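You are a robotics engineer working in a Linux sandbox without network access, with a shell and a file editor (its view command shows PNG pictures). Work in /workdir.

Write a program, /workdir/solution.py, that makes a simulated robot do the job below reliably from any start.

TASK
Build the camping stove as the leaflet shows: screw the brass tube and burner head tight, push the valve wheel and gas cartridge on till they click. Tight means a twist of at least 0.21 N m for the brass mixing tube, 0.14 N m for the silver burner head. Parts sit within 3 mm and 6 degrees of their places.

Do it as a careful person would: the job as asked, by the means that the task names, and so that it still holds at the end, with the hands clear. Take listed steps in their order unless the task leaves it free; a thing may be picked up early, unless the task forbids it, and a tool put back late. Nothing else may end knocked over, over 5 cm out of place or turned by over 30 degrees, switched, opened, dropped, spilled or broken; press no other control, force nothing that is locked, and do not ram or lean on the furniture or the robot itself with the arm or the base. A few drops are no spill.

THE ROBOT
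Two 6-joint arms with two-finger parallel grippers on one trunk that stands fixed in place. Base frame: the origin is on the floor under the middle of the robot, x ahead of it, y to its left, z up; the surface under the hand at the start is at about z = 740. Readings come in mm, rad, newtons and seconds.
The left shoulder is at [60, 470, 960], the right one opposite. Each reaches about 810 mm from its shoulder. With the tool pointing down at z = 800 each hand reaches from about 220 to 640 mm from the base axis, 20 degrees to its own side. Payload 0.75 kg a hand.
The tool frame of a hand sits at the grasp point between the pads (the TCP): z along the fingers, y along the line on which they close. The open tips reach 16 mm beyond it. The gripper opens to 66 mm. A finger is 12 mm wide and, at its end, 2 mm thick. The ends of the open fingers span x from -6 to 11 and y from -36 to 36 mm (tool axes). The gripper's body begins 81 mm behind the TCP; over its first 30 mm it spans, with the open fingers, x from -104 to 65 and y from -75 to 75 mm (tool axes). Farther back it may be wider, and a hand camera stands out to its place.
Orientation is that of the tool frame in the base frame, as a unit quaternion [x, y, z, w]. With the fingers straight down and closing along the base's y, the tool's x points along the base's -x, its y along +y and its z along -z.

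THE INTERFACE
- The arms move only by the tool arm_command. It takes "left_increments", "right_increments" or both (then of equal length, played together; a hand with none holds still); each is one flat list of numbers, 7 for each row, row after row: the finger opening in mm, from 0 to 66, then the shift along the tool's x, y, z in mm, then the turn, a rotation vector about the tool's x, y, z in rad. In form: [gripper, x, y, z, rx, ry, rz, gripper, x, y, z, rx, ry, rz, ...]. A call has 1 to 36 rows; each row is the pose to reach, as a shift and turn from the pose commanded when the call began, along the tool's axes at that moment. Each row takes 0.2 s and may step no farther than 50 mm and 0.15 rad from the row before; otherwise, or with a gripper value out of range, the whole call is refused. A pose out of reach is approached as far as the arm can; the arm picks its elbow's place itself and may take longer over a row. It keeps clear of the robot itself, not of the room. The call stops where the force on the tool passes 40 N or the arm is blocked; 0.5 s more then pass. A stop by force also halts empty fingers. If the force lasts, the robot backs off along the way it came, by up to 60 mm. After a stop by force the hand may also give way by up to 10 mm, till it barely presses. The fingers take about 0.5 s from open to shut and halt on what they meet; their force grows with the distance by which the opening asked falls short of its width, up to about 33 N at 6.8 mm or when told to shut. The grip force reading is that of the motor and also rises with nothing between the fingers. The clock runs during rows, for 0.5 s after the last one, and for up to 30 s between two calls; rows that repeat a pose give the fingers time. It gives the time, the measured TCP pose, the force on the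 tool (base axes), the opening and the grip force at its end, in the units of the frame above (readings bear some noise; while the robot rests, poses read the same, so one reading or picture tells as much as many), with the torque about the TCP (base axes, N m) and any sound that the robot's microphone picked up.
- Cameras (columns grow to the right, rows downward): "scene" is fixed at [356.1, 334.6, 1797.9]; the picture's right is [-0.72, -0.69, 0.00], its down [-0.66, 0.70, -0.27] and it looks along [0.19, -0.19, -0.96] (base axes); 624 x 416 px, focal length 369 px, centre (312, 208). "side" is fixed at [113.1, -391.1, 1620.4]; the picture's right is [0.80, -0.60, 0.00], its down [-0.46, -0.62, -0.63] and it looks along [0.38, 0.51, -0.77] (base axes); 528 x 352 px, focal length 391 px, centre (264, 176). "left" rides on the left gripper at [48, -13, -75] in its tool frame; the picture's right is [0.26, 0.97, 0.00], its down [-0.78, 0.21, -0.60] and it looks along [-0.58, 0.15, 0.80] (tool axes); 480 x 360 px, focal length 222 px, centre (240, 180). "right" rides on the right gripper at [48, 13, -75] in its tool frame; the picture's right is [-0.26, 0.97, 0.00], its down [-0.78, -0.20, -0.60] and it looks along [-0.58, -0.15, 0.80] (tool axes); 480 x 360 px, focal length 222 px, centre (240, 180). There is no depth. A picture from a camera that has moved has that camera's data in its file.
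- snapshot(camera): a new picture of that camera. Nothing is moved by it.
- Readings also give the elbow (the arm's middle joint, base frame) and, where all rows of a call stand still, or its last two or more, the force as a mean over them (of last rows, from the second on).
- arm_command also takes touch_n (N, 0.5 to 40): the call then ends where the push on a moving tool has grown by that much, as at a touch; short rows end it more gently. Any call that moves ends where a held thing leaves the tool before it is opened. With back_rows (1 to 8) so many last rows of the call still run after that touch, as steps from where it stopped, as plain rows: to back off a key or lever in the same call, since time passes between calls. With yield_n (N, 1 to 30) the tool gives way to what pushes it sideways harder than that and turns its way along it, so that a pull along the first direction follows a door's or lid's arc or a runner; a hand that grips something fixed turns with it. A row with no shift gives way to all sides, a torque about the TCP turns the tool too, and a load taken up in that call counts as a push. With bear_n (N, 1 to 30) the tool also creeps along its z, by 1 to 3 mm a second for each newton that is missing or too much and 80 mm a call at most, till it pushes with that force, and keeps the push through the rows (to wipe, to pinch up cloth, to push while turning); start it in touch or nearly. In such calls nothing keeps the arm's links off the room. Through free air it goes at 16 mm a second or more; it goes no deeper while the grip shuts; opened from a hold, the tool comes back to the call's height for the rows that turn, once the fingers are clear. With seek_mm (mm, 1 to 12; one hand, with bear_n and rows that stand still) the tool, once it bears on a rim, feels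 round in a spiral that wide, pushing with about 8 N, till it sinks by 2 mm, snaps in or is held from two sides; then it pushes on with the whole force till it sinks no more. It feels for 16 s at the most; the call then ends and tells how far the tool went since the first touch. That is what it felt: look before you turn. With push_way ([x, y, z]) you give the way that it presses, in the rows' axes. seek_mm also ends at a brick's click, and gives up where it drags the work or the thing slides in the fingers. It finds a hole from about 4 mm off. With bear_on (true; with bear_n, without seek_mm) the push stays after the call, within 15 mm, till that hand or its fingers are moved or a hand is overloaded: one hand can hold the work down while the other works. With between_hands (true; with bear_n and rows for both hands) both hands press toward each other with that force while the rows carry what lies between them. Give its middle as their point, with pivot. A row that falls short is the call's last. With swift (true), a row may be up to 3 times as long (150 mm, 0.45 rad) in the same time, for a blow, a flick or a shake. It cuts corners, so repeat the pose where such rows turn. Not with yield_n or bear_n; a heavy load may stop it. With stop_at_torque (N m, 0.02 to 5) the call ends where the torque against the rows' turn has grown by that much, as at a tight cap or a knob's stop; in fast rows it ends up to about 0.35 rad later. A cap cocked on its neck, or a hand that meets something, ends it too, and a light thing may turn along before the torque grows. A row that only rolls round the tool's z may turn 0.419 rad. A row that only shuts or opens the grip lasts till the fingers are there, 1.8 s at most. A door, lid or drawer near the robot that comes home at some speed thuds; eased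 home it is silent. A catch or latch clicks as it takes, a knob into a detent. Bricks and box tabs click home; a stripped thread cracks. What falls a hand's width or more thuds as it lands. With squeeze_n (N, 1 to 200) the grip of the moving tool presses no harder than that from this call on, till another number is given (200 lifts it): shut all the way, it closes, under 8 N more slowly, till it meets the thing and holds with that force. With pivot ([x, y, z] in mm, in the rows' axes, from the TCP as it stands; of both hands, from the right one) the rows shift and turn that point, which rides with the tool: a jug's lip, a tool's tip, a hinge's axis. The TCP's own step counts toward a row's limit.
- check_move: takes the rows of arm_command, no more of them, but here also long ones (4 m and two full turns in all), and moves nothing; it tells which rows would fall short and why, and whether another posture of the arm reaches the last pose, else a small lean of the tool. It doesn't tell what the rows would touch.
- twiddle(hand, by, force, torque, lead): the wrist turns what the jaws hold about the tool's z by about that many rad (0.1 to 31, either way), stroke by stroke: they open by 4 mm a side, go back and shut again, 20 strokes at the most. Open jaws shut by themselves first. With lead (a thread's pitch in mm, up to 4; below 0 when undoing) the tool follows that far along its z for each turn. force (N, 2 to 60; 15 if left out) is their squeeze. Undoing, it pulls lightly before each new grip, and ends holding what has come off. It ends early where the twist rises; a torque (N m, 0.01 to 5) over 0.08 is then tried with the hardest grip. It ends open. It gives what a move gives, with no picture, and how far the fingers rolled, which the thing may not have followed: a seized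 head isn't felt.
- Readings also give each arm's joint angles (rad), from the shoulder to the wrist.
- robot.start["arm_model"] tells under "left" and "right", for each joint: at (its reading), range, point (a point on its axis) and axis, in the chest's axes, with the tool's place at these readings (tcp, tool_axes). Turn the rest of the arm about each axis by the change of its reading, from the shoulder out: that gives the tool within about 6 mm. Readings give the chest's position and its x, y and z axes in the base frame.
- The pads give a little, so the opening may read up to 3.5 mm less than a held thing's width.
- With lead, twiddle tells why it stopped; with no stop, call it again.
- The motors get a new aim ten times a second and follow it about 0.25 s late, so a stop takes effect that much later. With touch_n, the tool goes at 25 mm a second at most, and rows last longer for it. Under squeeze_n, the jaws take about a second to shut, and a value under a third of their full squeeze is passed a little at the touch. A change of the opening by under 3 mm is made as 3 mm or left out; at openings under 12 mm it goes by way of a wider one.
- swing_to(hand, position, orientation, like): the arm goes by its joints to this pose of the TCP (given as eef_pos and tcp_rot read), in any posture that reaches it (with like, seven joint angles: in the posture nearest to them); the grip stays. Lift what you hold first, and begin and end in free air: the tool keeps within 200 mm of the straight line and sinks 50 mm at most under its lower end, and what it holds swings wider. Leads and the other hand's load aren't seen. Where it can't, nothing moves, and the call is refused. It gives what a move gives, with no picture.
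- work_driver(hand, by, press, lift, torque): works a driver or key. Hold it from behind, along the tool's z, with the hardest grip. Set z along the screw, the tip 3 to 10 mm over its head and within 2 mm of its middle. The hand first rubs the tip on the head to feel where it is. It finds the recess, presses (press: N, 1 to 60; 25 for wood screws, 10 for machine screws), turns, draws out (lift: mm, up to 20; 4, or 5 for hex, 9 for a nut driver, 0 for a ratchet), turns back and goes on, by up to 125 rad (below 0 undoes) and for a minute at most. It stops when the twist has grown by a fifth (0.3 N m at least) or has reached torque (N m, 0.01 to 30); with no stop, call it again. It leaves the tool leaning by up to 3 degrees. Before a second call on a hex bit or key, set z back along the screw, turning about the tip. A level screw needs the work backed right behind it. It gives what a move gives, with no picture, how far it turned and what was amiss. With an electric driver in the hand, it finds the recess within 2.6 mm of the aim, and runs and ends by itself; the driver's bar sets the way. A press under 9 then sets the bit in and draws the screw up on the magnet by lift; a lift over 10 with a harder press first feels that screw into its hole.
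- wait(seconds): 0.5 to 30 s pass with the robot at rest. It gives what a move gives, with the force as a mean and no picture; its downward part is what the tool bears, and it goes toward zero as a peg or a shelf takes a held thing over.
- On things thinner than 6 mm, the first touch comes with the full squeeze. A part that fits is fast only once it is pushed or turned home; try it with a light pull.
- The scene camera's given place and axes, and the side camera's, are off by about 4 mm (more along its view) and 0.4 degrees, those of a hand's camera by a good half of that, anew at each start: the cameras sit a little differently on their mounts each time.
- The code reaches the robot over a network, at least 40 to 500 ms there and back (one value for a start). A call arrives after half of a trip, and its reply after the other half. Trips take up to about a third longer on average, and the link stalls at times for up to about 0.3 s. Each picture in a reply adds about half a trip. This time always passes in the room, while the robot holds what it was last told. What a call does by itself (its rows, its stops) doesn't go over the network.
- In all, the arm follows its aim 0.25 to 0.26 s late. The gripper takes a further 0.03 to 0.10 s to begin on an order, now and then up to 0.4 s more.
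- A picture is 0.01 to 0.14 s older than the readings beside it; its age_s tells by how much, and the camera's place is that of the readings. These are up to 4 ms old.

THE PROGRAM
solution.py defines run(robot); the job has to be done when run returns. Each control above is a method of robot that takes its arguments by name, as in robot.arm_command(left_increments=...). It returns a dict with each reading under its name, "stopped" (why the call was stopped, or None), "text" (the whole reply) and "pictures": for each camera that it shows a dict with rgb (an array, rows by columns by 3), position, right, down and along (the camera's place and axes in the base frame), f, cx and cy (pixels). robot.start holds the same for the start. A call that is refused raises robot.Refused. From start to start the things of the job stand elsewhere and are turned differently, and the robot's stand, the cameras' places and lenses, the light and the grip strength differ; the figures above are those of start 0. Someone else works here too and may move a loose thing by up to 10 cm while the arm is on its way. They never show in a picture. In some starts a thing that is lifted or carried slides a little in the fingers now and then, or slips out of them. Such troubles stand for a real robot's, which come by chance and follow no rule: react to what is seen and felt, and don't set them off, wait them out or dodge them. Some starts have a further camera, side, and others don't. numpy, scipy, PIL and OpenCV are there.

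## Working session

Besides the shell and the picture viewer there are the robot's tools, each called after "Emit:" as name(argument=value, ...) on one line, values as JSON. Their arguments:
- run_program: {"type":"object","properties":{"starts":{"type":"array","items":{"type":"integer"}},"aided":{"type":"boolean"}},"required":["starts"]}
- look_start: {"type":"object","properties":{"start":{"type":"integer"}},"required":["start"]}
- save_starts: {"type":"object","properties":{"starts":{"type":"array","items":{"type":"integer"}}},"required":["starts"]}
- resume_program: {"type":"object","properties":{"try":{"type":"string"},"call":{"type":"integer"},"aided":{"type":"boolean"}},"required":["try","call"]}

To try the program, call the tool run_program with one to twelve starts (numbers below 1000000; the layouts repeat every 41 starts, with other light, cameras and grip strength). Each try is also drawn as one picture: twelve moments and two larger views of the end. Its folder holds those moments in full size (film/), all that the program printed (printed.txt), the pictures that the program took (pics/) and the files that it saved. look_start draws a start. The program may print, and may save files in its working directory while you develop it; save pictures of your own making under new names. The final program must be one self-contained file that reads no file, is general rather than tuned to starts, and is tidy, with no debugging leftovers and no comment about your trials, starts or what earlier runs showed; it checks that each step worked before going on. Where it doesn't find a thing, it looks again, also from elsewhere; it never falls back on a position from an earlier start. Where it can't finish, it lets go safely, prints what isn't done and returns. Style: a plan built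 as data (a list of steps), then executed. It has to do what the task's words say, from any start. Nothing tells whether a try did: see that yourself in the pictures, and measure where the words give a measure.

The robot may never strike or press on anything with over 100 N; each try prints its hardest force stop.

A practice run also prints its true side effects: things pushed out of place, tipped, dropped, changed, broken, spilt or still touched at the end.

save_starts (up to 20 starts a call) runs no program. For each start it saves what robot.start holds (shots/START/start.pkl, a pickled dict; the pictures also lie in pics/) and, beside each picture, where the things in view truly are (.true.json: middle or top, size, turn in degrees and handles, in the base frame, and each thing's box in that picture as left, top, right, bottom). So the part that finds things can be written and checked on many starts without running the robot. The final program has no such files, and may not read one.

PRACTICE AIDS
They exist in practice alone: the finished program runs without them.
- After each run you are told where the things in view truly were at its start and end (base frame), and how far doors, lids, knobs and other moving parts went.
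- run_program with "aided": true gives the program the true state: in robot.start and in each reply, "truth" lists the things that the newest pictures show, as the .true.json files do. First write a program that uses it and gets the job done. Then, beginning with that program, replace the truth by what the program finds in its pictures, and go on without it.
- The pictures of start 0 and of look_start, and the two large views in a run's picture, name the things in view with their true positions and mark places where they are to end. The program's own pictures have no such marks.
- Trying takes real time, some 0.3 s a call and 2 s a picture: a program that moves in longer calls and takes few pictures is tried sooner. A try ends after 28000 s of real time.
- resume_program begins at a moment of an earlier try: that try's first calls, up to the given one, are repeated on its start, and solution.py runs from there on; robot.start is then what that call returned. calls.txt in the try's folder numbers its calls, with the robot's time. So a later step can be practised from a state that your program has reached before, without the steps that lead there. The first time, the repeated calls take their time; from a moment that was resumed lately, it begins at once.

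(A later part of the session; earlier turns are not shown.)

Emit:
run_program(starts=[90,92,121,83,85,107,84,86,87,91,94,89])

```text
start 90: the program ran to its end; ended at 2354 s after 1054 calls; force stops 0; side effects: none; picture: runs/035_start90/film.png
truly, at the start (base frame, mm): black slotted dish middle [476.0, -485.0, 763.0], turned 84.0 degrees; steel pot arm middle [424.0, 289.0, 789.0], turned 0.0 degrees; steel pot arm middle [424.0, 239.0, 789.0], turned 0.0 degrees; steel pot arm middle [424.0, 189.0, 789.0], turned 0.0 degrees; gold wind petal middle [558.0, 324.0, 784.0], turned 0.0 degrees; gold wind petal middle [558.0, 284.0, 784.0], turned 0.0 degrees; gold wind petal middle [558.0, 244.0, 784.0], turned 0.0 degrees; gold wind petal middle [558.0, 204.0, 784.0], turned 0.0 degrees; gold wind petal middle [558.0, 164.0, 784.0], turned 0.0 degrees; gold wind petal middle [558.0, 124.0, 784.0], turned 0.0 degrees; brass mixing tube middle [377.0, -6.0, 772.0], turned 68.0 degrees; silver burner head middle [408.0, -83.0, 762.0], turned -163.0 degrees; black valve wheel middle [520.0, -167.0, 763.0], turned -139.0 degrees; blue gas cartridge middle [623.0, -233.0, 787.0], turned -180.0 degrees; orange stove body middle [508.0, -34.0, 786.0], turned -90.0 degrees; stove board middle [508.0, -60.0, 753.0], turned -90.0 degrees
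truly, at the end (base frame, mm): black slotted dish middle [458.0, -14.0, 801.0], turned 35.0 degrees; steel pot arm middle [416.0, -41.0, 831.0], turned -145.0 degrees; steel pot arm middle [453.0, 36.0, 831.0], turned 95.0 degrees; steel pot arm middle [503.0, -34.0, 831.0], turned -24.0 degrees; gold wind petal middle [483.0, 41.0, 825.0], turned -25.0 degrees; gold wind petal middle [518.0, -8.0, 825.0], turned -85.0 degrees; gold wind petal middle [423.0, 36.0, 825.0], turned -145.0 degrees; gold wind petal middle [397.0, -19.0, 825.0], turned -85.0 degrees; gold wind petal middle [430.0, -68.0, 825.0], turned -27.0 degrees; gold wind petal middle [492.0, -64.0, 825.0], turned -146.0 degrees; brass mixing tube middle [458.0, -14.0, 823.0], turned 44.0 degrees; silver burner head middle [458.0, -14.0, 838.0], turned 172.0 degrees; black valve wheel middle [466.0, -107.0, 816.0], turned -135.0 degrees; blue gas cartridge middle [344.0, -69.0, 788.0], turned 27.0 degrees
Trying again: the left hand was stopped: stopped in row 5 (left hand): the held thing left the tool; the commanded pose is now the measured one.
Trying again: the left hand was stopped: stopped in row 4 (left hand): the held thing left the tool; the commanded pose is now the measured one.
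Trying again: the left hand was stopped: stopped in row 1 (left hand): the held thing left the tool; the commanded pose is now the measured one.
Trying again: the left hand was stopped: stopped in row 5 (left hand): the held thing left the tool; the commanded pose is now the measured one.
Trying again: the cartridge doesn't click.
Trying again: the cartridge doesn't click.
Trying again: the cartridge doesn't click.
Trying again: the cartridge doesn't click.
Stopping: the cartridge doesn't click.
Not done: cartridge.

start 92: the program ran to its end; ended at 2437 s after 1030 calls; force stops 1, the hardest at 40 N; side effects: none; picture: runs/035_start92/film.png
truly, at the start (base frame, mm): black slotted dish middle [508.0, -430.0, 763.0], turned -19.0 degrees; steel pot arm middle [374.0, 289.0, 789.0], turned 0.0 degrees; steel pot arm middle [374.0, 239.0, 789.0], turned 0.0 degrees; steel pot arm middle [374.0, 189.0, 789.0], turned 0.0 degrees; gold wind petal middle [508.0, 324.0, 784.0], turned 0.0 degrees; gold wind petal middle [508.0, 284.0, 784.0], turned 0.0 degrees; gold wind petal middle [508.0, 244.0, 784.0], turned 0.0 degrees; gold wind petal middle [508.0, 204.0, 784.0], turned 0.0 degrees; gold wind petal middle [508.0, 164.0, 784.0], turned 0.0 degrees; gold wind petal middle [508.0, 124.0, 784.0], turned 0.0 degrees; brass mixing tube middle [317.0, -346.0, 772.0], turned 5.0 degrees; silver burner head middle [448.0, -222.0, 762.0], turned 2.0 degrees; black valve wheel middle [396.0, -317.0, 763.0], turned 99.0 degrees; blue gas cartridge middle [573.0, -233.0, 787.0], turned -180.0 degrees; orange stove body middle [458.0, -34.0, 786.0], turned -90.0 degrees; stove board middle [458.0, -60.0, 753.0], turned -90.0 degrees
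truly, at the end (base frame, mm): black slotted dish middle [459.0, 1.0, 801.0], turned -90.0 degrees; steel pot arm middle [416.0, -24.0, 831.0], turned -151.0 degrees; steel pot arm middle [457.0, 50.0, 831.0], turned 90.0 degrees; steel pot arm middle [501.0, -26.0, 831.0], turned -30.0 degrees; gold wind petal middle [490.0, 53.0, 825.0], turned -30.0 degrees; gold wind petal middle [520.0, 1.0, 825.0], turned -90.0 degrees; gold wind petal middle [429.0, 53.0, 825.0], turned -150.0 degrees; gold wind petal middle [399.0, 1.0, 825.0], turned -90.0 degrees; gold wind petal middle [429.0, -52.0, 825.0], turned -30.0 degrees; gold wind petal middle [488.0, -53.0, 825.0], turned -152.0 degrees; brass mixing tube middle [459.0, 1.0, 823.0], turned -95.0 degrees; silver burner head middle [459.0, 1.0, 838.0], turned -29.0 degrees; black valve wheel middle [459.0, -93.0, 816.0], turned 127.0 degrees; blue gas cartridge middle [313.0, -119.0, 787.0], turned 71.0 degrees; green hiking shorts middle [529.0, -743.0, 773.0], its own corners (two of the hem, then the upper outer ends) [[481.0, -733.0, 741.0], [487.0, -850.0, 741.0], [596.0, -864.0, 745.0], [622.0, -715.0, 743.0]], the middle of its top edge [550.0, -819.0, 741.0], 19% lying open
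Trying again: the cartridge doesn't click.
Trying again: the cartridge doesn't click.
Trying again: the cartridge doesn't click.
Trying again: the cartridge doesn't click.
Stopping: the cartridge doesn't click.
Not done: cartridge.

start 121: the program ran to its end; ended at 2199 s after 887 calls; force stops 0; side effects: none; picture: runs/035_start121/film.png
truly, at the start (base frame, mm): black slotted dish middle [498.0, -377.0, 763.0], turned 116.0 degrees; steel pot arm middle [473.0, 339.0, 789.0], turned 0.0 degrees; steel pot arm middle [473.0, 289.0, 789.0], turned 0.0 degrees; steel pot arm middle [473.0, 239.0, 789.0], turned 0.0 degrees; gold wind petal middle [608.0, 374.0, 784.0], turned 0.0 degrees; gold wind petal middle [608.0, 334.0, 784.0], turned 0.0 degrees; gold wind petal middle [608.0, 294.0, 784.0], turned 0.0 degrees; gold wind petal middle [608.0, 254.0, 784.0], turned 0.0 degrees; gold wind petal middle [608.0, 214.0, 784.0], turned 0.0 degrees; gold wind petal middle [608.0, 174.0, 784.0], turned 0.0 degrees; brass mixing tube middle [427.0, -253.0, 772.0], turned 127.0 degrees; silver burner head middle [456.0, -35.0, 762.0], turned -53.0 degrees; black valve wheel middle [601.0, -240.0, 763.0], turned -155.0 degrees; blue gas cartridge middle [673.0, -183.0, 787.0], turned -180.0 degrees; orange stove body middle [558.0, 17.0, 786.0], turned -90.0 degrees; stove board middle [558.0, -10.0, 753.0], turned -90.0 degrees
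truly, at the end (base frame, mm): black slotted dish middle [514.0, 37.0, 801.0], turned 35.0 degrees; steel pot arm middle [473.0, 9.0, 831.0], turned -146.0 degrees; steel pot arm middle [508.0, 87.0, 831.0], turned 95.0 degrees; steel pot arm middle [558.0, 16.0, 831.0], turned -25.0 degrees; gold wind petal middle [537.0, 363.0, 784.0], turned 5.0 degrees; gold wind petal middle [540.0, 323.0, 784.0], turned 5.0 degrees; gold wind petal middle [544.0, 283.0, 784.0], turned 5.0 degrees; gold wind petal middle [547.0, 243.0, 784.0], turned 5.0 degrees; gold wind petal middle [400.0, -24.0, 756.0], turned 30.0 degrees; gold wind petal middle [548.0, -13.0, 825.0], turned -145.0 degrees; brass mixing tube middle [514.0, 37.0, 823.0], turned -2.0 degrees; silver burner head middle [514.0, 37.0, 838.0], turned -66.0 degrees; black valve wheel middle [522.0, -57.0, 816.0], turned -122.0 degrees; blue gas cartridge middle [649.0, -186.0, 787.0], turned -175.0 degrees
Trying again: the dish slipped out of the right hand.
Trying again: the left hand doesn't get to where it should.
Trying again: no hand can bring the petal 2 to its place.
Trying again: no hand can bring the petal 2 to its place.
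Trying again: no hand can bring the petal 2 to its place.
Stopping: no hand can bring the petal 2 to its place.
Not done: petal 2, petal 3, petal 4, petal 5, petal 6, cartridge.

start 83: the program ran to its end; ended at 2210 s after 885 calls; force stops 31, the hardest at 40 N; side effects: stove can is still touched; picture: runs/035_start83/film.png
truly, at the start (base frame, mm): black slotted dish middle [454.0, -247.0, 763.0], turned 103.0 degrees; steel pot arm middle [474.0, 489.0, 789.0], turned 0.0 degrees; steel pot arm middle [474.0, 439.0, 789.0], turned 0.0 degrees; steel pot arm middle [474.0, 389.0, 789.0], turned 0.0 degrees; gold wind petal middle [608.0, 524.0, 784.0], turned 0.0 degrees; gold wind petal middle [608.0, 484.0, 784.0], turned 0.0 degrees; gold wind petal middle [608.0, 444.0, 784.0], turned 0.0 degrees; gold wind petal middle [608.0, 404.0, 784.0], turned 0.0 degrees; gold wind petal middle [608.0, 364.0, 784.0], turned 0.0 degrees; gold wind petal middle [608.0, 324.0, 784.0], turned 0.0 degrees; brass mixing tube middle [400.0, -40.0, 772.0], turned -145.0 degrees; silver burner head middle [516.0, -91.0, 762.0], turned 102.0 degrees; black valve wheel middle [576.0, -31.0, 763.0], turned 126.0 degrees; blue gas cartridge middle [673.0, -33.0, 787.0], turned -180.0 degrees; stove board middle [558.0, 140.0, 753.0], turned -90.0 degrees; orange stove body middle [558.0, 166.0, 786.0], turned -90.0 degrees
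truly, at the end (base frame, mm): black slotted dish middle [513.0, 187.0, 801.0], turned 36.0 degrees; steel pot arm middle [473.0, 158.0, 831.0], turned -144.0 degrees; steel pot arm middle [509.0, 236.0, 831.0], turned 95.0 degrees; steel pot arm middle [557.0, 165.0, 831.0], turned -24.0 degrees; gold wind petal middle [538.0, 242.0, 825.0], turned -24.0 degrees; gold wind petal middle [574.0, 193.0, 825.0], turned -84.0 degrees; gold wind petal middle [478.0, 236.0, 825.0], turned 36.0 degrees; gold wind petal middle [453.0, 181.0, 825.0], turned -84.0 degrees; gold wind petal middle [481.0, 133.0, 825.0], turned -5.0 degrees; gold wind petal middle [548.0, 137.0, 825.0], turned -145.0 degrees; brass mixing tube middle [514.0, 187.0, 823.0], turned -125.0 degrees; silver burner head middle [514.0, 187.0, 838.0], turned 147.0 degrees; black valve wheel middle [522.0, 93.0, 816.0], turned 174.0 degrees; blue gas cartridge middle [613.0, 86.0, 982.0], turned 113.0 degrees; orange stove body middle [517.0, 153.0, 786.0], turned -85.0 degrees; stove board middle [519.0, 126.0, 753.0], turned -85.0 degrees
Trying again: the wheel isn't where it was.
Trying again: the right hand was stopped: stopped in row 6 (right hand): the force on the tool passed its limit at 40 N (the readings are from after the stop); the commanded pose is now the measured one.
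Trying again: the right hand was stopped: stopped in row 3 (right hand): the force on the tool passed its limit at 40 N (the readings are from after the stop); the commanded pose is now the measured one.
Trying again: the right hand was stopped: stopped in row 7 (right hand): the force on the tool passed its limit at 40 N (the readings are from after the stop); the commanded pose is now the measured one.
Trying again: the right hand was stopped: stopped in row 4 (right hand): the force on the tool passed its limit at 40 N (the readings are from after the stop); the commanded pose is now the measured one.
Stopping: the right hand was stopped: stopped in row 5 (right hand): the force on the tool passed its limit at 40 N (the readings are from after the stop); the commanded pose is now the measured one.
Not done: cartridge.

start 85: the program ran to its end; ended at 2107 s after 938 calls; force stops 0; side effects: none; picture: runs/035_start85/film.png
truly, at the start (base frame, mm): black slotted dish middle [515.0, -339.0, 763.0], turned -46.0 degrees; steel pot arm middle [423.0, 389.0, 789.0], turned 0.0 degrees; steel pot arm middle [423.0, 339.0, 789.0], turned 0.0 degrees; steel pot arm middle [423.0, 289.0, 789.0], turned 0.0 degrees; gold wind petal middle [558.0, 424.0, 784.0], turned 0.0 degrees; gold wind petal middle [558.0, 384.0, 784.0], turned 0.0 degrees; gold wind petal middle [558.0, 344.0, 784.0], turned 0.0 degrees; gold wind petal middle [558.0, 304.0, 784.0], turned 0.0 degrees; gold wind petal middle [558.0, 264.0, 784.0], turned 0.0 degrees; gold wind petal middle [558.0, 224.0, 784.0], turned 0.0 degrees; brass mixing tube middle [606.0, 70.0, 772.0], turned 19.0 degrees; silver burner head middle [519.0, -145.0, 762.0], turned -55.0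 degrees; black valve wheel middle [392.0, 3.0, 763.0], turned 154.0 degrees; blue gas cartridge middle [623.0, -133.0, 787.0], turned -180.0 degrees; orange stove body middle [508.0, 67.0, 786.0], turned -90.0 degrees; stove board middle [508.0, 40.0, 753.0], turned -90.0 degrees
truly, at the end (base frame, mm): black slotted dish middle [464.0, 87.0, 801.0], turned 35.0 degrees; steel pot arm middle [423.0, 58.0, 831.0], turned -145.0 degrees; steel pot arm middle [459.0, 136.0, 831.0], turned 96.0 degrees; steel pot arm middle [508.0, 65.0, 831.0], turned -25.0 degrees; gold wind petal middle [489.0, 142.0, 825.0], turned -25.0 degrees; gold wind petal middle [524.0, 92.0, 825.0], turned -85.0 degrees; gold wind petal middle [428.0, 137.0, 825.0], turned -145.0 degrees; gold wind petal middle [403.0, 82.0, 825.0], turned -85.0 degrees; gold wind petal middle [439.0, 32.0, 825.0], turned -25.0 degrees; gold wind petal middle [499.0, 37.0, 825.0], turned -145.0 degrees; brass mixing tube middle [464.0, 87.0, 823.0], turned -7.0 degrees; silver burner head middle [464.0, 87.0, 838.0], turned -12.0 degrees; black valve wheel middle [472.0, -7.0, 816.0], turned 159.0 degrees; blue gas cartridge middle [349.0, -17.0, 787.0], turned -151.0 degrees; green hiking shorts middle [579.0, -642.0, 773.0], its own corners (two of the hem, then the upper outer ends) [[532.0, -632.0, 741.0], [537.0, -749.0, 741.0], [646.0, -764.0, 745.0], [672.0, -615.0, 743.0]], the middle of its top edge [601.0, -719.0, 741.0], 19% lying open
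Trying again: the cartridge doesn't click.
Trying again: the right hand doesn't get to where it should.
Trying again: the cartridge doesn't click.
Trying again: the cartridge doesn't click.
Stopping: the cartridge doesn't click.
Not done: cartridge.

start 107: the program ran to its end; ended at 2230 s after 910 calls; force stops 1, the hardest at 40 N; side effects: none; picture: runs/035_start107/film.png
truly, at the start (base frame, mm): black slotted dish middle [398.0, -405.0, 763.0], turned -90.0 degrees; steel pot arm middle [324.0, 289.0, 789.0], turned 0.0 degrees; steel pot arm middle [324.0, 239.0, 789.0], turned 0.0 degrees; steel pot arm middle [324.0, 189.0, 789.0], turned 0.0 degrees; gold wind petal middle [458.0, 324.0, 784.0], turned 0.0 degrees; gold wind petal middle [458.0, 284.0, 784.0], turned 0.0 degrees; gold wind petal middle [458.0, 244.0, 784.0], turned 0.0 degrees; gold wind petal middle [458.0, 204.0, 784.0], turned 0.0 degrees; gold wind petal middle [458.0, 164.0, 784.0], turned 0.0 degrees; gold wind petal middle [458.0, 124.0, 784.0], turned 0.0 degrees; brass mixing tube middle [442.0, -258.0, 772.0], turned 86.0 degrees; silver burner head middle [301.0, -18.0, 762.0], turned -3.0 degrees; black valve wheel middle [357.0, -254.0, 763.0], turned -37.0 degrees; blue gas cartridge middle [523.0, -233.0, 787.0], turned -180.0 degrees; orange stove body middle [408.0, -34.0, 786.0], turned -90.0 degrees; stove board middle [408.0, -60.0, 753.0], turned -90.0 degrees
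truly, at the end (base frame, mm): black slotted dish middle [408.0, 5.0, 801.0], turned -91.0 degrees; steel pot arm middle [365.0, -19.0, 831.0], turned -151.0 degrees; steel pot arm middle [407.0, 55.0, 831.0], turned 89.0 degrees; steel pot arm middle [450.0, -20.0, 831.0], turned -31.0 degrees; gold wind petal middle [439.0, 58.0, 825.0], turned -31.0 degrees; gold wind petal middle [469.0, 4.0, 825.0], turned -91.0 degrees; gold wind petal middle [379.0, 59.0, 825.0], turned 29.0 degrees; gold wind petal middle [347.0, 7.0, 825.0], turned -91.0 degrees; gold wind petal middle [377.0, -47.0, 825.0], turned -31.0 degrees; gold wind petal middle [438.0, -48.0, 825.0], turned -151.0 degrees; brass mixing tube middle [409.0, 5.0, 823.0], turned 80.0 degrees; silver burner head middle [409.0, 5.0, 838.0], turned -9.0 degrees; black valve wheel middle [407.0, -89.0, 816.0], turned -10.0 degrees; blue gas cartridge middle [402.0, -201.0, 788.0], turned 176.0 degrees; green hiking shorts middle [479.0, -743.0, 773.0], its own corners (two of the hem, then the upper outer ends) [[431.0, -733.0, 741.0], [437.0, -850.0, 741.0], [546.0, -864.0, 745.0], [572.0, -715.0, 743.0]], the middle of its top edge [500.0, -819.0, 741.0], 19% lying open
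Trying again: the dish isn't where it was.
Trying again: the right hand was stopped: stopped in row 4 (right hand): the force on the tool passed its limit at 40 N (the readings are from after the stop); the commanded pose is now the measured one.
Trying again: the cartridge doesn't sit right.
Trying again: the cartridge doesn't sit right.
The stove is built.

start 84: the program ran to its end; ended at 2442 s after 998 calls; force stops 0; side effects: none; picture: runs/035_start84/film.png
truly, at the start (base frame, mm): black slotted dish middle [387.0, -260.0, 763.0], turned 160.0 degrees; steel pot arm middle [423.0, 439.0, 789.0], turned 0.0 degrees; steel pot arm middle [423.0, 389.0, 789.0], turned 0.0 degrees; steel pot arm middle [423.0, 339.0, 789.0], turned 0.0 degrees; gold wind petal middle [558.0, 474.0, 784.0], turned 0.0 degrees; gold wind petal middle [558.0, 434.0, 784.0], turned 0.0 degrees; gold wind petal middle [558.0, 394.0, 784.0], turned 0.0 degrees; gold wind petal middle [558.0, 354.0, 784.0], turned 0.0 degrees; gold wind petal middle [558.0, 314.0, 784.0], turned 0.0 degrees; gold wind petal middle [558.0, 274.0, 784.0], turned 0.0 degrees; brass mixing tube middle [361.0, 25.0, 772.0], turned -103.0 degrees; silver burner head middle [471.0, -80.0, 762.0], turned -102.0 degrees; black valve wheel middle [557.0, -133.0, 763.0], turned 67.0 degrees; blue gas cartridge middle [623.0, -83.0, 787.0], turned -180.0 degrees; orange stove body middle [508.0, 117.0, 786.0], turned -90.0 degrees; stove board middle [508.0, 90.0, 753.0], turned -90.0 degrees
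truly, at the end (base frame, mm): black slotted dish middle [464.0, 138.0, 801.0], turned -85.0 degrees; steel pot arm middle [422.0, 111.0, 831.0], turned -145.0 degrees; steel pot arm middle [460.0, 187.0, 831.0], turned 95.0 degrees; steel pot arm middle [510.0, 119.0, 831.0], turned -25.0 degrees; gold wind petal middle [490.0, 193.0, 825.0], turned -25.0 degrees; gold wind petal middle [525.0, 143.0, 825.0], turned -85.0 degrees; gold wind petal middle [430.0, 188.0, 825.0], turned 35.0 degrees; gold wind petal middle [404.0, 134.0, 825.0], turned -86.0 degrees; gold wind petal middle [439.0, 83.0, 825.0], turned -25.0 degrees; gold wind petal middle [499.0, 88.0, 825.0], turned -145.0 degrees; brass mixing tube middle [465.0, 138.0, 823.0], turned -109.0 degrees; silver burner head middle [465.0, 138.0, 838.0], turned -94.0 degrees; black valve wheel middle [473.0, 44.0, 816.0], turned 87.0 degrees; blue gas cartridge middle [487.0, -67.0, 788.0], turned 16.0 degrees; green hiking shorts middle [579.0, -592.0, 773.0], its own corners (two of the hem, then the upper outer ends) [[532.0, -582.0, 741.0], [537.0, -699.0, 741.0], [646.0, -714.0, 745.0], [672.0, -565.0, 743.0]], the middle of its top edge [601.0, -669.0, 741.0], 19% lying open
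Trying again: the dish slipped out of the right hand.
Trying again: the cartridge doesn't go into its seat.
The stove is built.

start 86: the program ran to its end; ended at 761 s after 236 calls; force stops 0; side effects: none; picture: runs/035_start86/film.png
truly, at the start (base frame, mm): black slotted dish middle [539.0, -312.0, 763.0], turned 70.0 degrees; steel pot arm middle [474.0, 439.0, 789.0], turned 0.0 degrees; steel pot arm middle [474.0, 389.0, 789.0], turned 0.0 degrees; steel pot arm middle [474.0, 339.0, 789.0], turned 0.0 degrees; gold wind petal middle [608.0, 474.0, 784.0], turned 0.0 degrees; gold wind petal middle [608.0, 434.0, 784.0], turned 0.0 degrees; gold wind petal middle [608.0, 394.0, 784.0], turned 0.0 degrees; gold wind petal middle [608.0, 354.0, 784.0], turned 0.0 degrees; gold wind petal middle [608.0, 314.0, 784.0], turned 0.0 degrees; gold wind petal middle [608.0, 274.0, 784.0], turned 0.0 degrees; brass mixing tube middle [708.0, 136.0, 772.0], turned 81.0 degrees; silver burner head middle [491.0, -47.0, 762.0], turned 96.0 degrees; black valve wheel middle [406.0, 7.0, 763.0], turned -39.0 degrees; blue gas cartridge middle [673.0, -83.0, 787.0], turned -180.0 degrees; stove board middle [558.0, 90.0, 753.0], turned -90.0 degrees; orange stove body middle [558.0, 116.0, 786.0], turned -90.0 degrees
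truly, at the end (base frame, mm): black slotted dish middle [395.0, 3.0, 776.0], turned 89.0 degrees; steel pot arm middle [406.0, 419.0, 789.0], turned 5.0 degrees; steel pot arm middle [410.0, 369.0, 789.0], turned 5.0 degrees; steel pot arm middle [414.0, 319.0, 789.0], turned 5.0 degrees; gold wind petal middle [537.0, 462.0, 784.0], turned 5.0 degrees; gold wind petal middle [540.0, 422.0, 784.0], turned 5.0 degrees; gold wind petal middle [544.0, 383.0, 784.0], turned 5.0 degrees; gold wind petal middle [547.0, 343.0, 784.0], turned 5.0 degrees; gold wind petal middle [551.0, 303.0, 784.0], turned 5.0 degrees; gold wind petal middle [554.0, 263.0, 784.0], turned 5.0 degrees; brass mixing tube middle [667.0, 135.0, 772.0], turned 85.0 degrees; silver burner head middle [466.0, -65.0, 762.0], turned 101.0 degrees; blue gas cartridge middle [650.0, -86.0, 788.0], turned -175.0 degrees; green hiking shorts middle [629.0, -593.0, 773.0], its own corners (two of the hem, then the upper outer ends) [[581.0, -583.0, 741.0], [587.0, -700.0, 741.0], [696.0, -714.0, 745.0], [722.0, -565.0, 743.0]], the middle of its top edge [650.0, -669.0, 741.0], 19% lying open
Trying again: the dish isn't where it was.
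Trying again: the dish isn't to be found.
Trying again: the dish isn't to be found.
Trying again: the dish isn't to be found.
Stopping: the dish isn't to be found.
Not done: dish, tube, head, wheel, pot arm 1, pot arm 2, pot arm 3, petal 1, petal 2, petal 3, petal 4, petal 5, petal 6, cartridge.

start 87: the program ran to its end; ended at 454 s after 139 calls; force stops 0; side effects: none; picture: runs/035_start87/film.png
truly, at the start (base frame, mm): black slotted dish middle [553.0, -306.0, 762.0], turned -139.0 degrees; steel pot arm middle [474.0, 489.0, 789.0], turned 0.0 degrees; steel pot arm middle [474.0, 439.0, 789.0], turned 0.0 degrees; steel pot arm middle [474.0, 389.0, 789.0], turned 0.0 degrees; gold wind petal middle [608.0, 524.0, 784.0], turned 0.0 degrees; gold wind petal middle [608.0, 484.0, 784.0], turned 0.0 degrees; gold wind petal middle [608.0, 444.0, 784.0], turned 0.0 degrees; gold wind petal middle [608.0, 404.0, 784.0], turned 0.0 degrees; gold wind petal middle [608.0, 364.0, 784.0], turned 0.0 degrees; gold wind petal middle [608.0, 324.0, 784.0], turned 0.0 degrees; brass mixing tube middle [438.0, 83.0, 772.0], turned -144.0 degrees; silver burner head middle [496.0, 34.0, 762.0], turned -88.0 degrees; black valve wheel middle [585.0, -26.0, 763.0], turned -179.0 degrees; blue gas cartridge middle [673.0, -33.0, 787.0], turned -180.0 degrees; stove board middle [558.0, 140.0, 753.0], turned -90.0 degrees; orange stove body middle [558.0, 167.0, 786.0], turned -90.0 degrees
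truly, at the end (base frame, mm): black slotted dish middle [554.0, -320.0, 761.0], turned -134.0 degrees; steel pot arm middle [405.0, 468.0, 789.0], turned 5.0 degrees; steel pot arm middle [409.0, 418.0, 789.0], turned 5.0 degrees; steel pot arm middle [414.0, 368.0, 789.0], turned 5.0 degrees; gold wind petal middle [536.0, 512.0, 784.0], turned 5.0 degrees; gold wind petal middle [540.0, 472.0, 784.0], turned 5.0 degrees; gold wind petal middle [543.0, 432.0, 784.0], turned 5.0 degrees; gold wind petal middle [547.0, 392.0, 784.0], turned 5.0 degrees; gold wind petal middle [550.0, 352.0, 784.0], turned 5.0 degrees; gold wind petal middle [554.0, 312.0, 784.0], turned 5.0 degrees; brass mixing tube middle [407.0, 61.0, 772.0], turned -139.0 degrees; silver burner head middle [468.0, 16.0, 762.0], turned -83.0 degrees; black valve wheel middle [561.0, -37.0, 763.0], turned -174.0 degrees; blue gas cartridge middle [649.0, -37.0, 787.0], turned -175.0 degrees; green hiking shorts middle [629.0, -543.0, 773.0], its own corners (two of the hem, then the upper outer ends) [[581.0, -533.0, 741.0], [587.0, -650.0, 741.0], [696.0, -664.0, 745.0], [722.0, -515.0, 743.0]], the middle of its top edge [650.0, -619.0, 741.0], 19% lying open
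Trying again: the dish isn't where it was.
Trying again: the dish isn't where it was.
Trying again: the dish isn't where it was.
Trying again: the dish isn't where it was.
Stopping: the dish isn't where it was.
Not done: dish, tube, head, wheel, pot arm 1, pot arm 2, pot arm 3, petal 1, petal 2, petal 3, petal 4, petal 5, petal 6, cartridge.

start 91: the program ran to its end; ended at 2645 s after 977 calls; force stops 0; side effects: none; picture: runs/035_start91/film.png
truly, at the start (base frame, mm): black slotted dish middle [520.0, -360.0, 763.0], turned 167.0 degrees; steel pot arm middle [473.0, 389.0, 789.0], turned 0.0 degrees; steel pot arm middle [473.0, 339.0, 789.0], turned 0.0 degrees; steel pot arm middle [473.0, 289.0, 789.0], turned 0.0 degrees; gold wind petal middle [608.0, 424.0, 784.0], turned 0.0 degrees; gold wind petal middle [608.0, 384.0, 784.0], turned 0.0 degrees; gold wind petal middle [608.0, 344.0, 784.0], turned 0.0 degrees; gold wind petal middle [608.0, 304.0, 784.0], turned 0.0 degrees; gold wind petal middle [608.0, 264.0, 784.0], turned 0.0 degrees; gold wind petal middle [608.0, 224.0, 784.0], turned 0.0 degrees; brass mixing tube middle [584.0, -153.0, 772.0], turned -55.0 degrees; silver burner head middle [411.0, -197.0, 762.0], turned -135.0 degrees; black valve wheel middle [448.0, 24.0, 763.0], turned 88.0 degrees; blue gas cartridge middle [673.0, -133.0, 787.0], turned -180.0 degrees; orange stove body middle [558.0, 67.0, 786.0], turned -90.0 degrees; stove board middle [558.0, 40.0, 753.0], turned -90.0 degrees
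truly, at the end (base frame, mm): black slotted dish middle [514.0, 86.0, 801.0], turned 156.0 degrees; steel pot arm middle [474.0, 57.0, 831.0], turned -144.0 degrees; steel pot arm middle [508.0, 135.0, 831.0], turned 96.0 degrees; steel pot arm middle [559.0, 66.0, 831.0], turned -24.0 degrees; gold wind petal middle [536.0, 411.0, 784.0], turned 5.0 degrees; gold wind petal middle [539.0, 371.0, 784.0], turned 5.0 degrees; gold wind petal middle [543.0, 332.0, 784.0], turned 5.0 degrees; gold wind petal middle [547.0, 292.0, 784.0], turned 5.0 degrees; gold wind petal middle [550.0, 252.0, 784.0], turned 5.0 degrees; gold wind petal middle [545.0, 33.0, 828.0], turned -149.0 degrees; brass mixing tube middle [514.0, 86.0, 823.0], turned -2.0 degrees; silver burner head middle [514.0, 86.0, 838.0], turned -83.0 degrees; black valve wheel middle [522.0, -8.0, 816.0], turned 93.0 degrees; blue gas cartridge middle [650.0, -137.0, 787.0], turned -174.0 degrees
Trying again: the left hand was stopped: stopped in row 5 (left hand): the held thing left the tool; the commanded pose is now the measured one.
Trying again: the left hand was stopped: stopped in row 4 (left hand): the held thing left the tool; the commanded pose is now the measured one.
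Trying again: the dish isn't where it was.
Trying again: the pot arm 3 doesn't sit right.
Trying again: the petal 1 doesn't sit right.
Trying again: the petal 1 doesn't sit right.
Trying again: the petal 1 doesn't sit right.
Trying again: the petal 1 doesn't sit right.
Stopping: the petal 1 doesn't sit right.
Not done: petal 1, petal 2, petal 3, petal 4, petal 5, petal 6, cartridge.

start 94: the program ran to its end; ended at 2624 s after 1276 calls; force stops 0; side effects: none; picture: runs/035_start94/film.png
truly, at the start (base frame, mm): black slotted dish middle [328.0, -184.0, 763.0], turned 84.0 degrees; steel pot arm middle [373.0, 489.0, 789.0], turned 0.0 degrees; steel pot arm middle [373.0, 439.0, 789.0], turned 0.0 degrees; steel pot arm middle [373.0, 389.0, 789.0], turned 0.0 degrees; gold wind petal middle [508.0, 524.0, 784.0], turned 0.0 degrees; gold wind petal middle [508.0, 484.0, 784.0], turned 0.0 degrees; gold wind petal middle [508.0, 444.0, 784.0], turned 0.0 degrees; gold wind petal middle [508.0, 404.0, 784.0], turned 0.0 degrees; gold wind petal middle [508.0, 364.0, 784.0], turned 0.0 degrees; gold wind petal middle [508.0, 324.0, 784.0], turned 0.0 degrees; brass mixing tube middle [394.0, 27.0, 772.0], turned 141.0 degrees; silver burner head middle [301.0, -19.0, 762.0], turned -29.0 degrees; black valve wheel middle [470.0, -97.0, 763.0], turned 13.0 degrees; blue gas cartridge middle [573.0, -33.0, 787.0], turned -180.0 degrees; stove board middle [458.0, 140.0, 753.0], turned -90.0 degrees; orange stove body middle [458.0, 167.0, 786.0], turned -90.0 degrees
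truly, at the end (base frame, mm): black slotted dish middle [458.0, 202.0, 801.0], turned 30.0 degrees; steel pot arm middle [416.0, 176.0, 831.0], turned -150.0 degrees; steel pot arm middle [459.0, 251.0, 831.0], turned 89.0 degrees; steel pot arm middle [501.0, 177.0, 831.0], turned -30.0 degrees; gold wind petal middle [489.0, 254.0, 825.0], turned -30.0 degrees; gold wind petal middle [519.0, 202.0, 825.0], turned -90.0 degrees; gold wind petal middle [428.0, 255.0, 825.0], turned 30.0 degrees; gold wind petal middle [397.0, 202.0, 825.0], turned -90.0 degrees; gold wind petal middle [428.0, 149.0, 825.0], turned -30.0 degrees; gold wind petal middle [488.0, 149.0, 825.0], turned 30.0 degrees; brass mixing tube middle [458.0, 202.0, 823.0], turned 139.0 degrees; silver burner head middle [458.0, 202.0, 838.0], turned -26.0 degrees; black valve wheel middle [457.0, 108.0, 816.0], turned 57.0 degrees; blue gas cartridge middle [320.0, -5.0, 787.0], turned -152.0 degrees; green hiking shorts middle [529.0, -542.0, 773.0], its own corners (two of the hem, then the upper outer ends) [[481.0, -532.0, 741.0], [487.0, -649.0, 741.0], [596.0, -664.0, 745.0], [622.0, -515.0, 743.0]], the middle of its top edge [551.0, -619.0, 741.0], 19% lying open; orange stove body middle [458.0, 169.0, 786.0], turned -91.0 degrees
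Trying again: the head isn't where it was.
Trying again: the cartridge doesn't go into its seat.
Trying again: the cartridge doesn't go into its seat.
Trying again: the cartridge doesn't sit right.
Trying again: the cartridge doesn't go into its seat.
Stopping: the cartridge doesn't go into its seat.
Not done: cartridge.

start 89: the program ran to its end; ended at 2164 s after 930 calls; force stops 0; side effects: none; picture: runs/035_start89/film.png
truly, at the start (base frame, mm): black slotted dish middle [485.0, -407.0, 763.0], turned -158.0 degrees; steel pot arm middle [374.0, 339.0, 789.0], turned 0.0 degrees; steel pot arm middle [374.0, 289.0, 789.0], turned 0.0 degrees; steel pot arm middle [374.0, 239.0, 789.0], turned 0.0 degrees; gold wind petal middle [508.0, 374.0, 784.0], turned 0.0 degrees; gold wind petal middle [508.0, 334.0, 784.0], turned 0.0 degrees; gold wind petal middle [508.0, 294.0, 784.0], turned 0.0 degrees; gold wind petal middle [508.0, 254.0, 784.0], turned 0.0 degrees; gold wind petal middle [508.0, 214.0, 784.0], turned 0.0 degrees; gold wind petal middle [508.0, 174.0, 784.0], turned 0.0 degrees; brass mixing tube middle [474.0, -130.0, 772.0], turned -128.0 degrees; silver burner head middle [452.0, -200.0, 762.0], turned -18.0 degrees; black valve wheel middle [324.0, 12.0, 763.0], turned 75.0 degrees; blue gas cartridge middle [573.0, -183.0, 787.0], turned -180.0 degrees; orange stove body middle [458.0, 16.0, 786.0], turned -90.0 degrees; stove board middle [458.0, -10.0, 753.0], turned -90.0 degrees
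truly, at the end (base frame, mm): black slotted dish middle [459.0, 50.0, 801.0], turned 150.0 degrees; steel pot arm middle [416.0, 26.0, 831.0], turned -150.0 degrees; steel pot arm middle [459.0, 99.0, 831.0], turned 90.0 degrees; steel pot arm middle [500.0, 24.0, 831.0], turned -30.0 degrees; gold wind petal middle [489.0, 103.0, 825.0], turned -30.0 degrees; gold wind petal middle [519.0, 51.0, 825.0], turned -90.0 degrees; gold wind petal middle [428.0, 103.0, 825.0], turned -150.0 degrees; gold wind petal middle [398.0, 50.0, 825.0], turned -90.0 degrees; gold wind petal middle [428.0, -3.0, 825.0], turned -30.0 degrees; gold wind petal middle [489.0, -2.0, 825.0], turned -150.0 degrees; brass mixing tube middle [459.0, 51.0, 823.0], turned -107.0 degrees; silver burner head middle [459.0, 51.0, 838.0], turned 63.0 degrees; black valve wheel middle [459.0, -43.0, 816.0], turned 60.0 degrees; blue gas cartridge middle [317.0, -76.0, 787.0], turned 21.0 degrees; green hiking shorts middle [529.0, -693.0, 773.0], its own corners (two of the hem, then the upper outer ends) [[481.0, -683.0, 741.0], [487.0, -800.0, 741.0], [596.0, -814.0, 745.0], [622.0, -665.0, 743.0]], the middle of its top edge [550.0, -769.0, 741.0], 19% lying open
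Trying again: the pot arm 1 doesn't sit right.
Trying again: the cartridge doesn't click.
Trying again: the cartridge doesn't click.
Trying again: the cartridge doesn't click.
Trying again: the cartridge doesn't click.
Stopping: the cartridge doesn't click.
Not done: cartridge.
```

```bash
cd /workdir; ls; ls runs | tail -30; wc -l src/*.py
```

```text
ba.py
ba_body.py
ba_dish.py
ba_finger.py
ba_plate.py
dev.py
dv.py
ed.py
ins.py
mk.sh
mk2.sh
mock.py
mont.py
old
ortho.py
p.py
pics
rev.py
runs
shots
solution.py
src
start0
summ.py
t.py
t10.py
t11.py
t12.py
t13.py
t14.py
t15.py
t16.py
t17.py
t18.py
t19.py
t2.py
t20.py
t21.py
t22.py
t23.py
t3.py
t4.py
t5.py
t6.py
t7.py
t8.py
t9.py
v
vf.py
031_start17
031_start18
031_start37
031_start8
032_start42
032_start43
032_start44
032_start48
032_start49
032_start50
032_start51
032_start53
032_start56
032_start58
032_start66
032_start80
033_start53
034_start53
035_start107
035_start121
035_start83
035_start84
035_start85
035_start86
035_start87
035_start89
035_start90
035_start91
035_start92
035_start94
   225 src/a_geom.py
   168 src/b_vis.py
    78 src/c_kin.py
   124 src/d_things.py
     1 src/e14.py
    45 src/e15.py
    17 src/e16.py
    17 src/e17.py
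   271 src/e_arm.py
    41 src/explib.py
   237 src/f_bench.py
   237 src/g_grasp.py
   181 src/h_find.py
   442 src/i_skill.py
   172 src/j_plan.py
    60 src/x_dev.py
    49 src/x_exp.py
  2365 total
```

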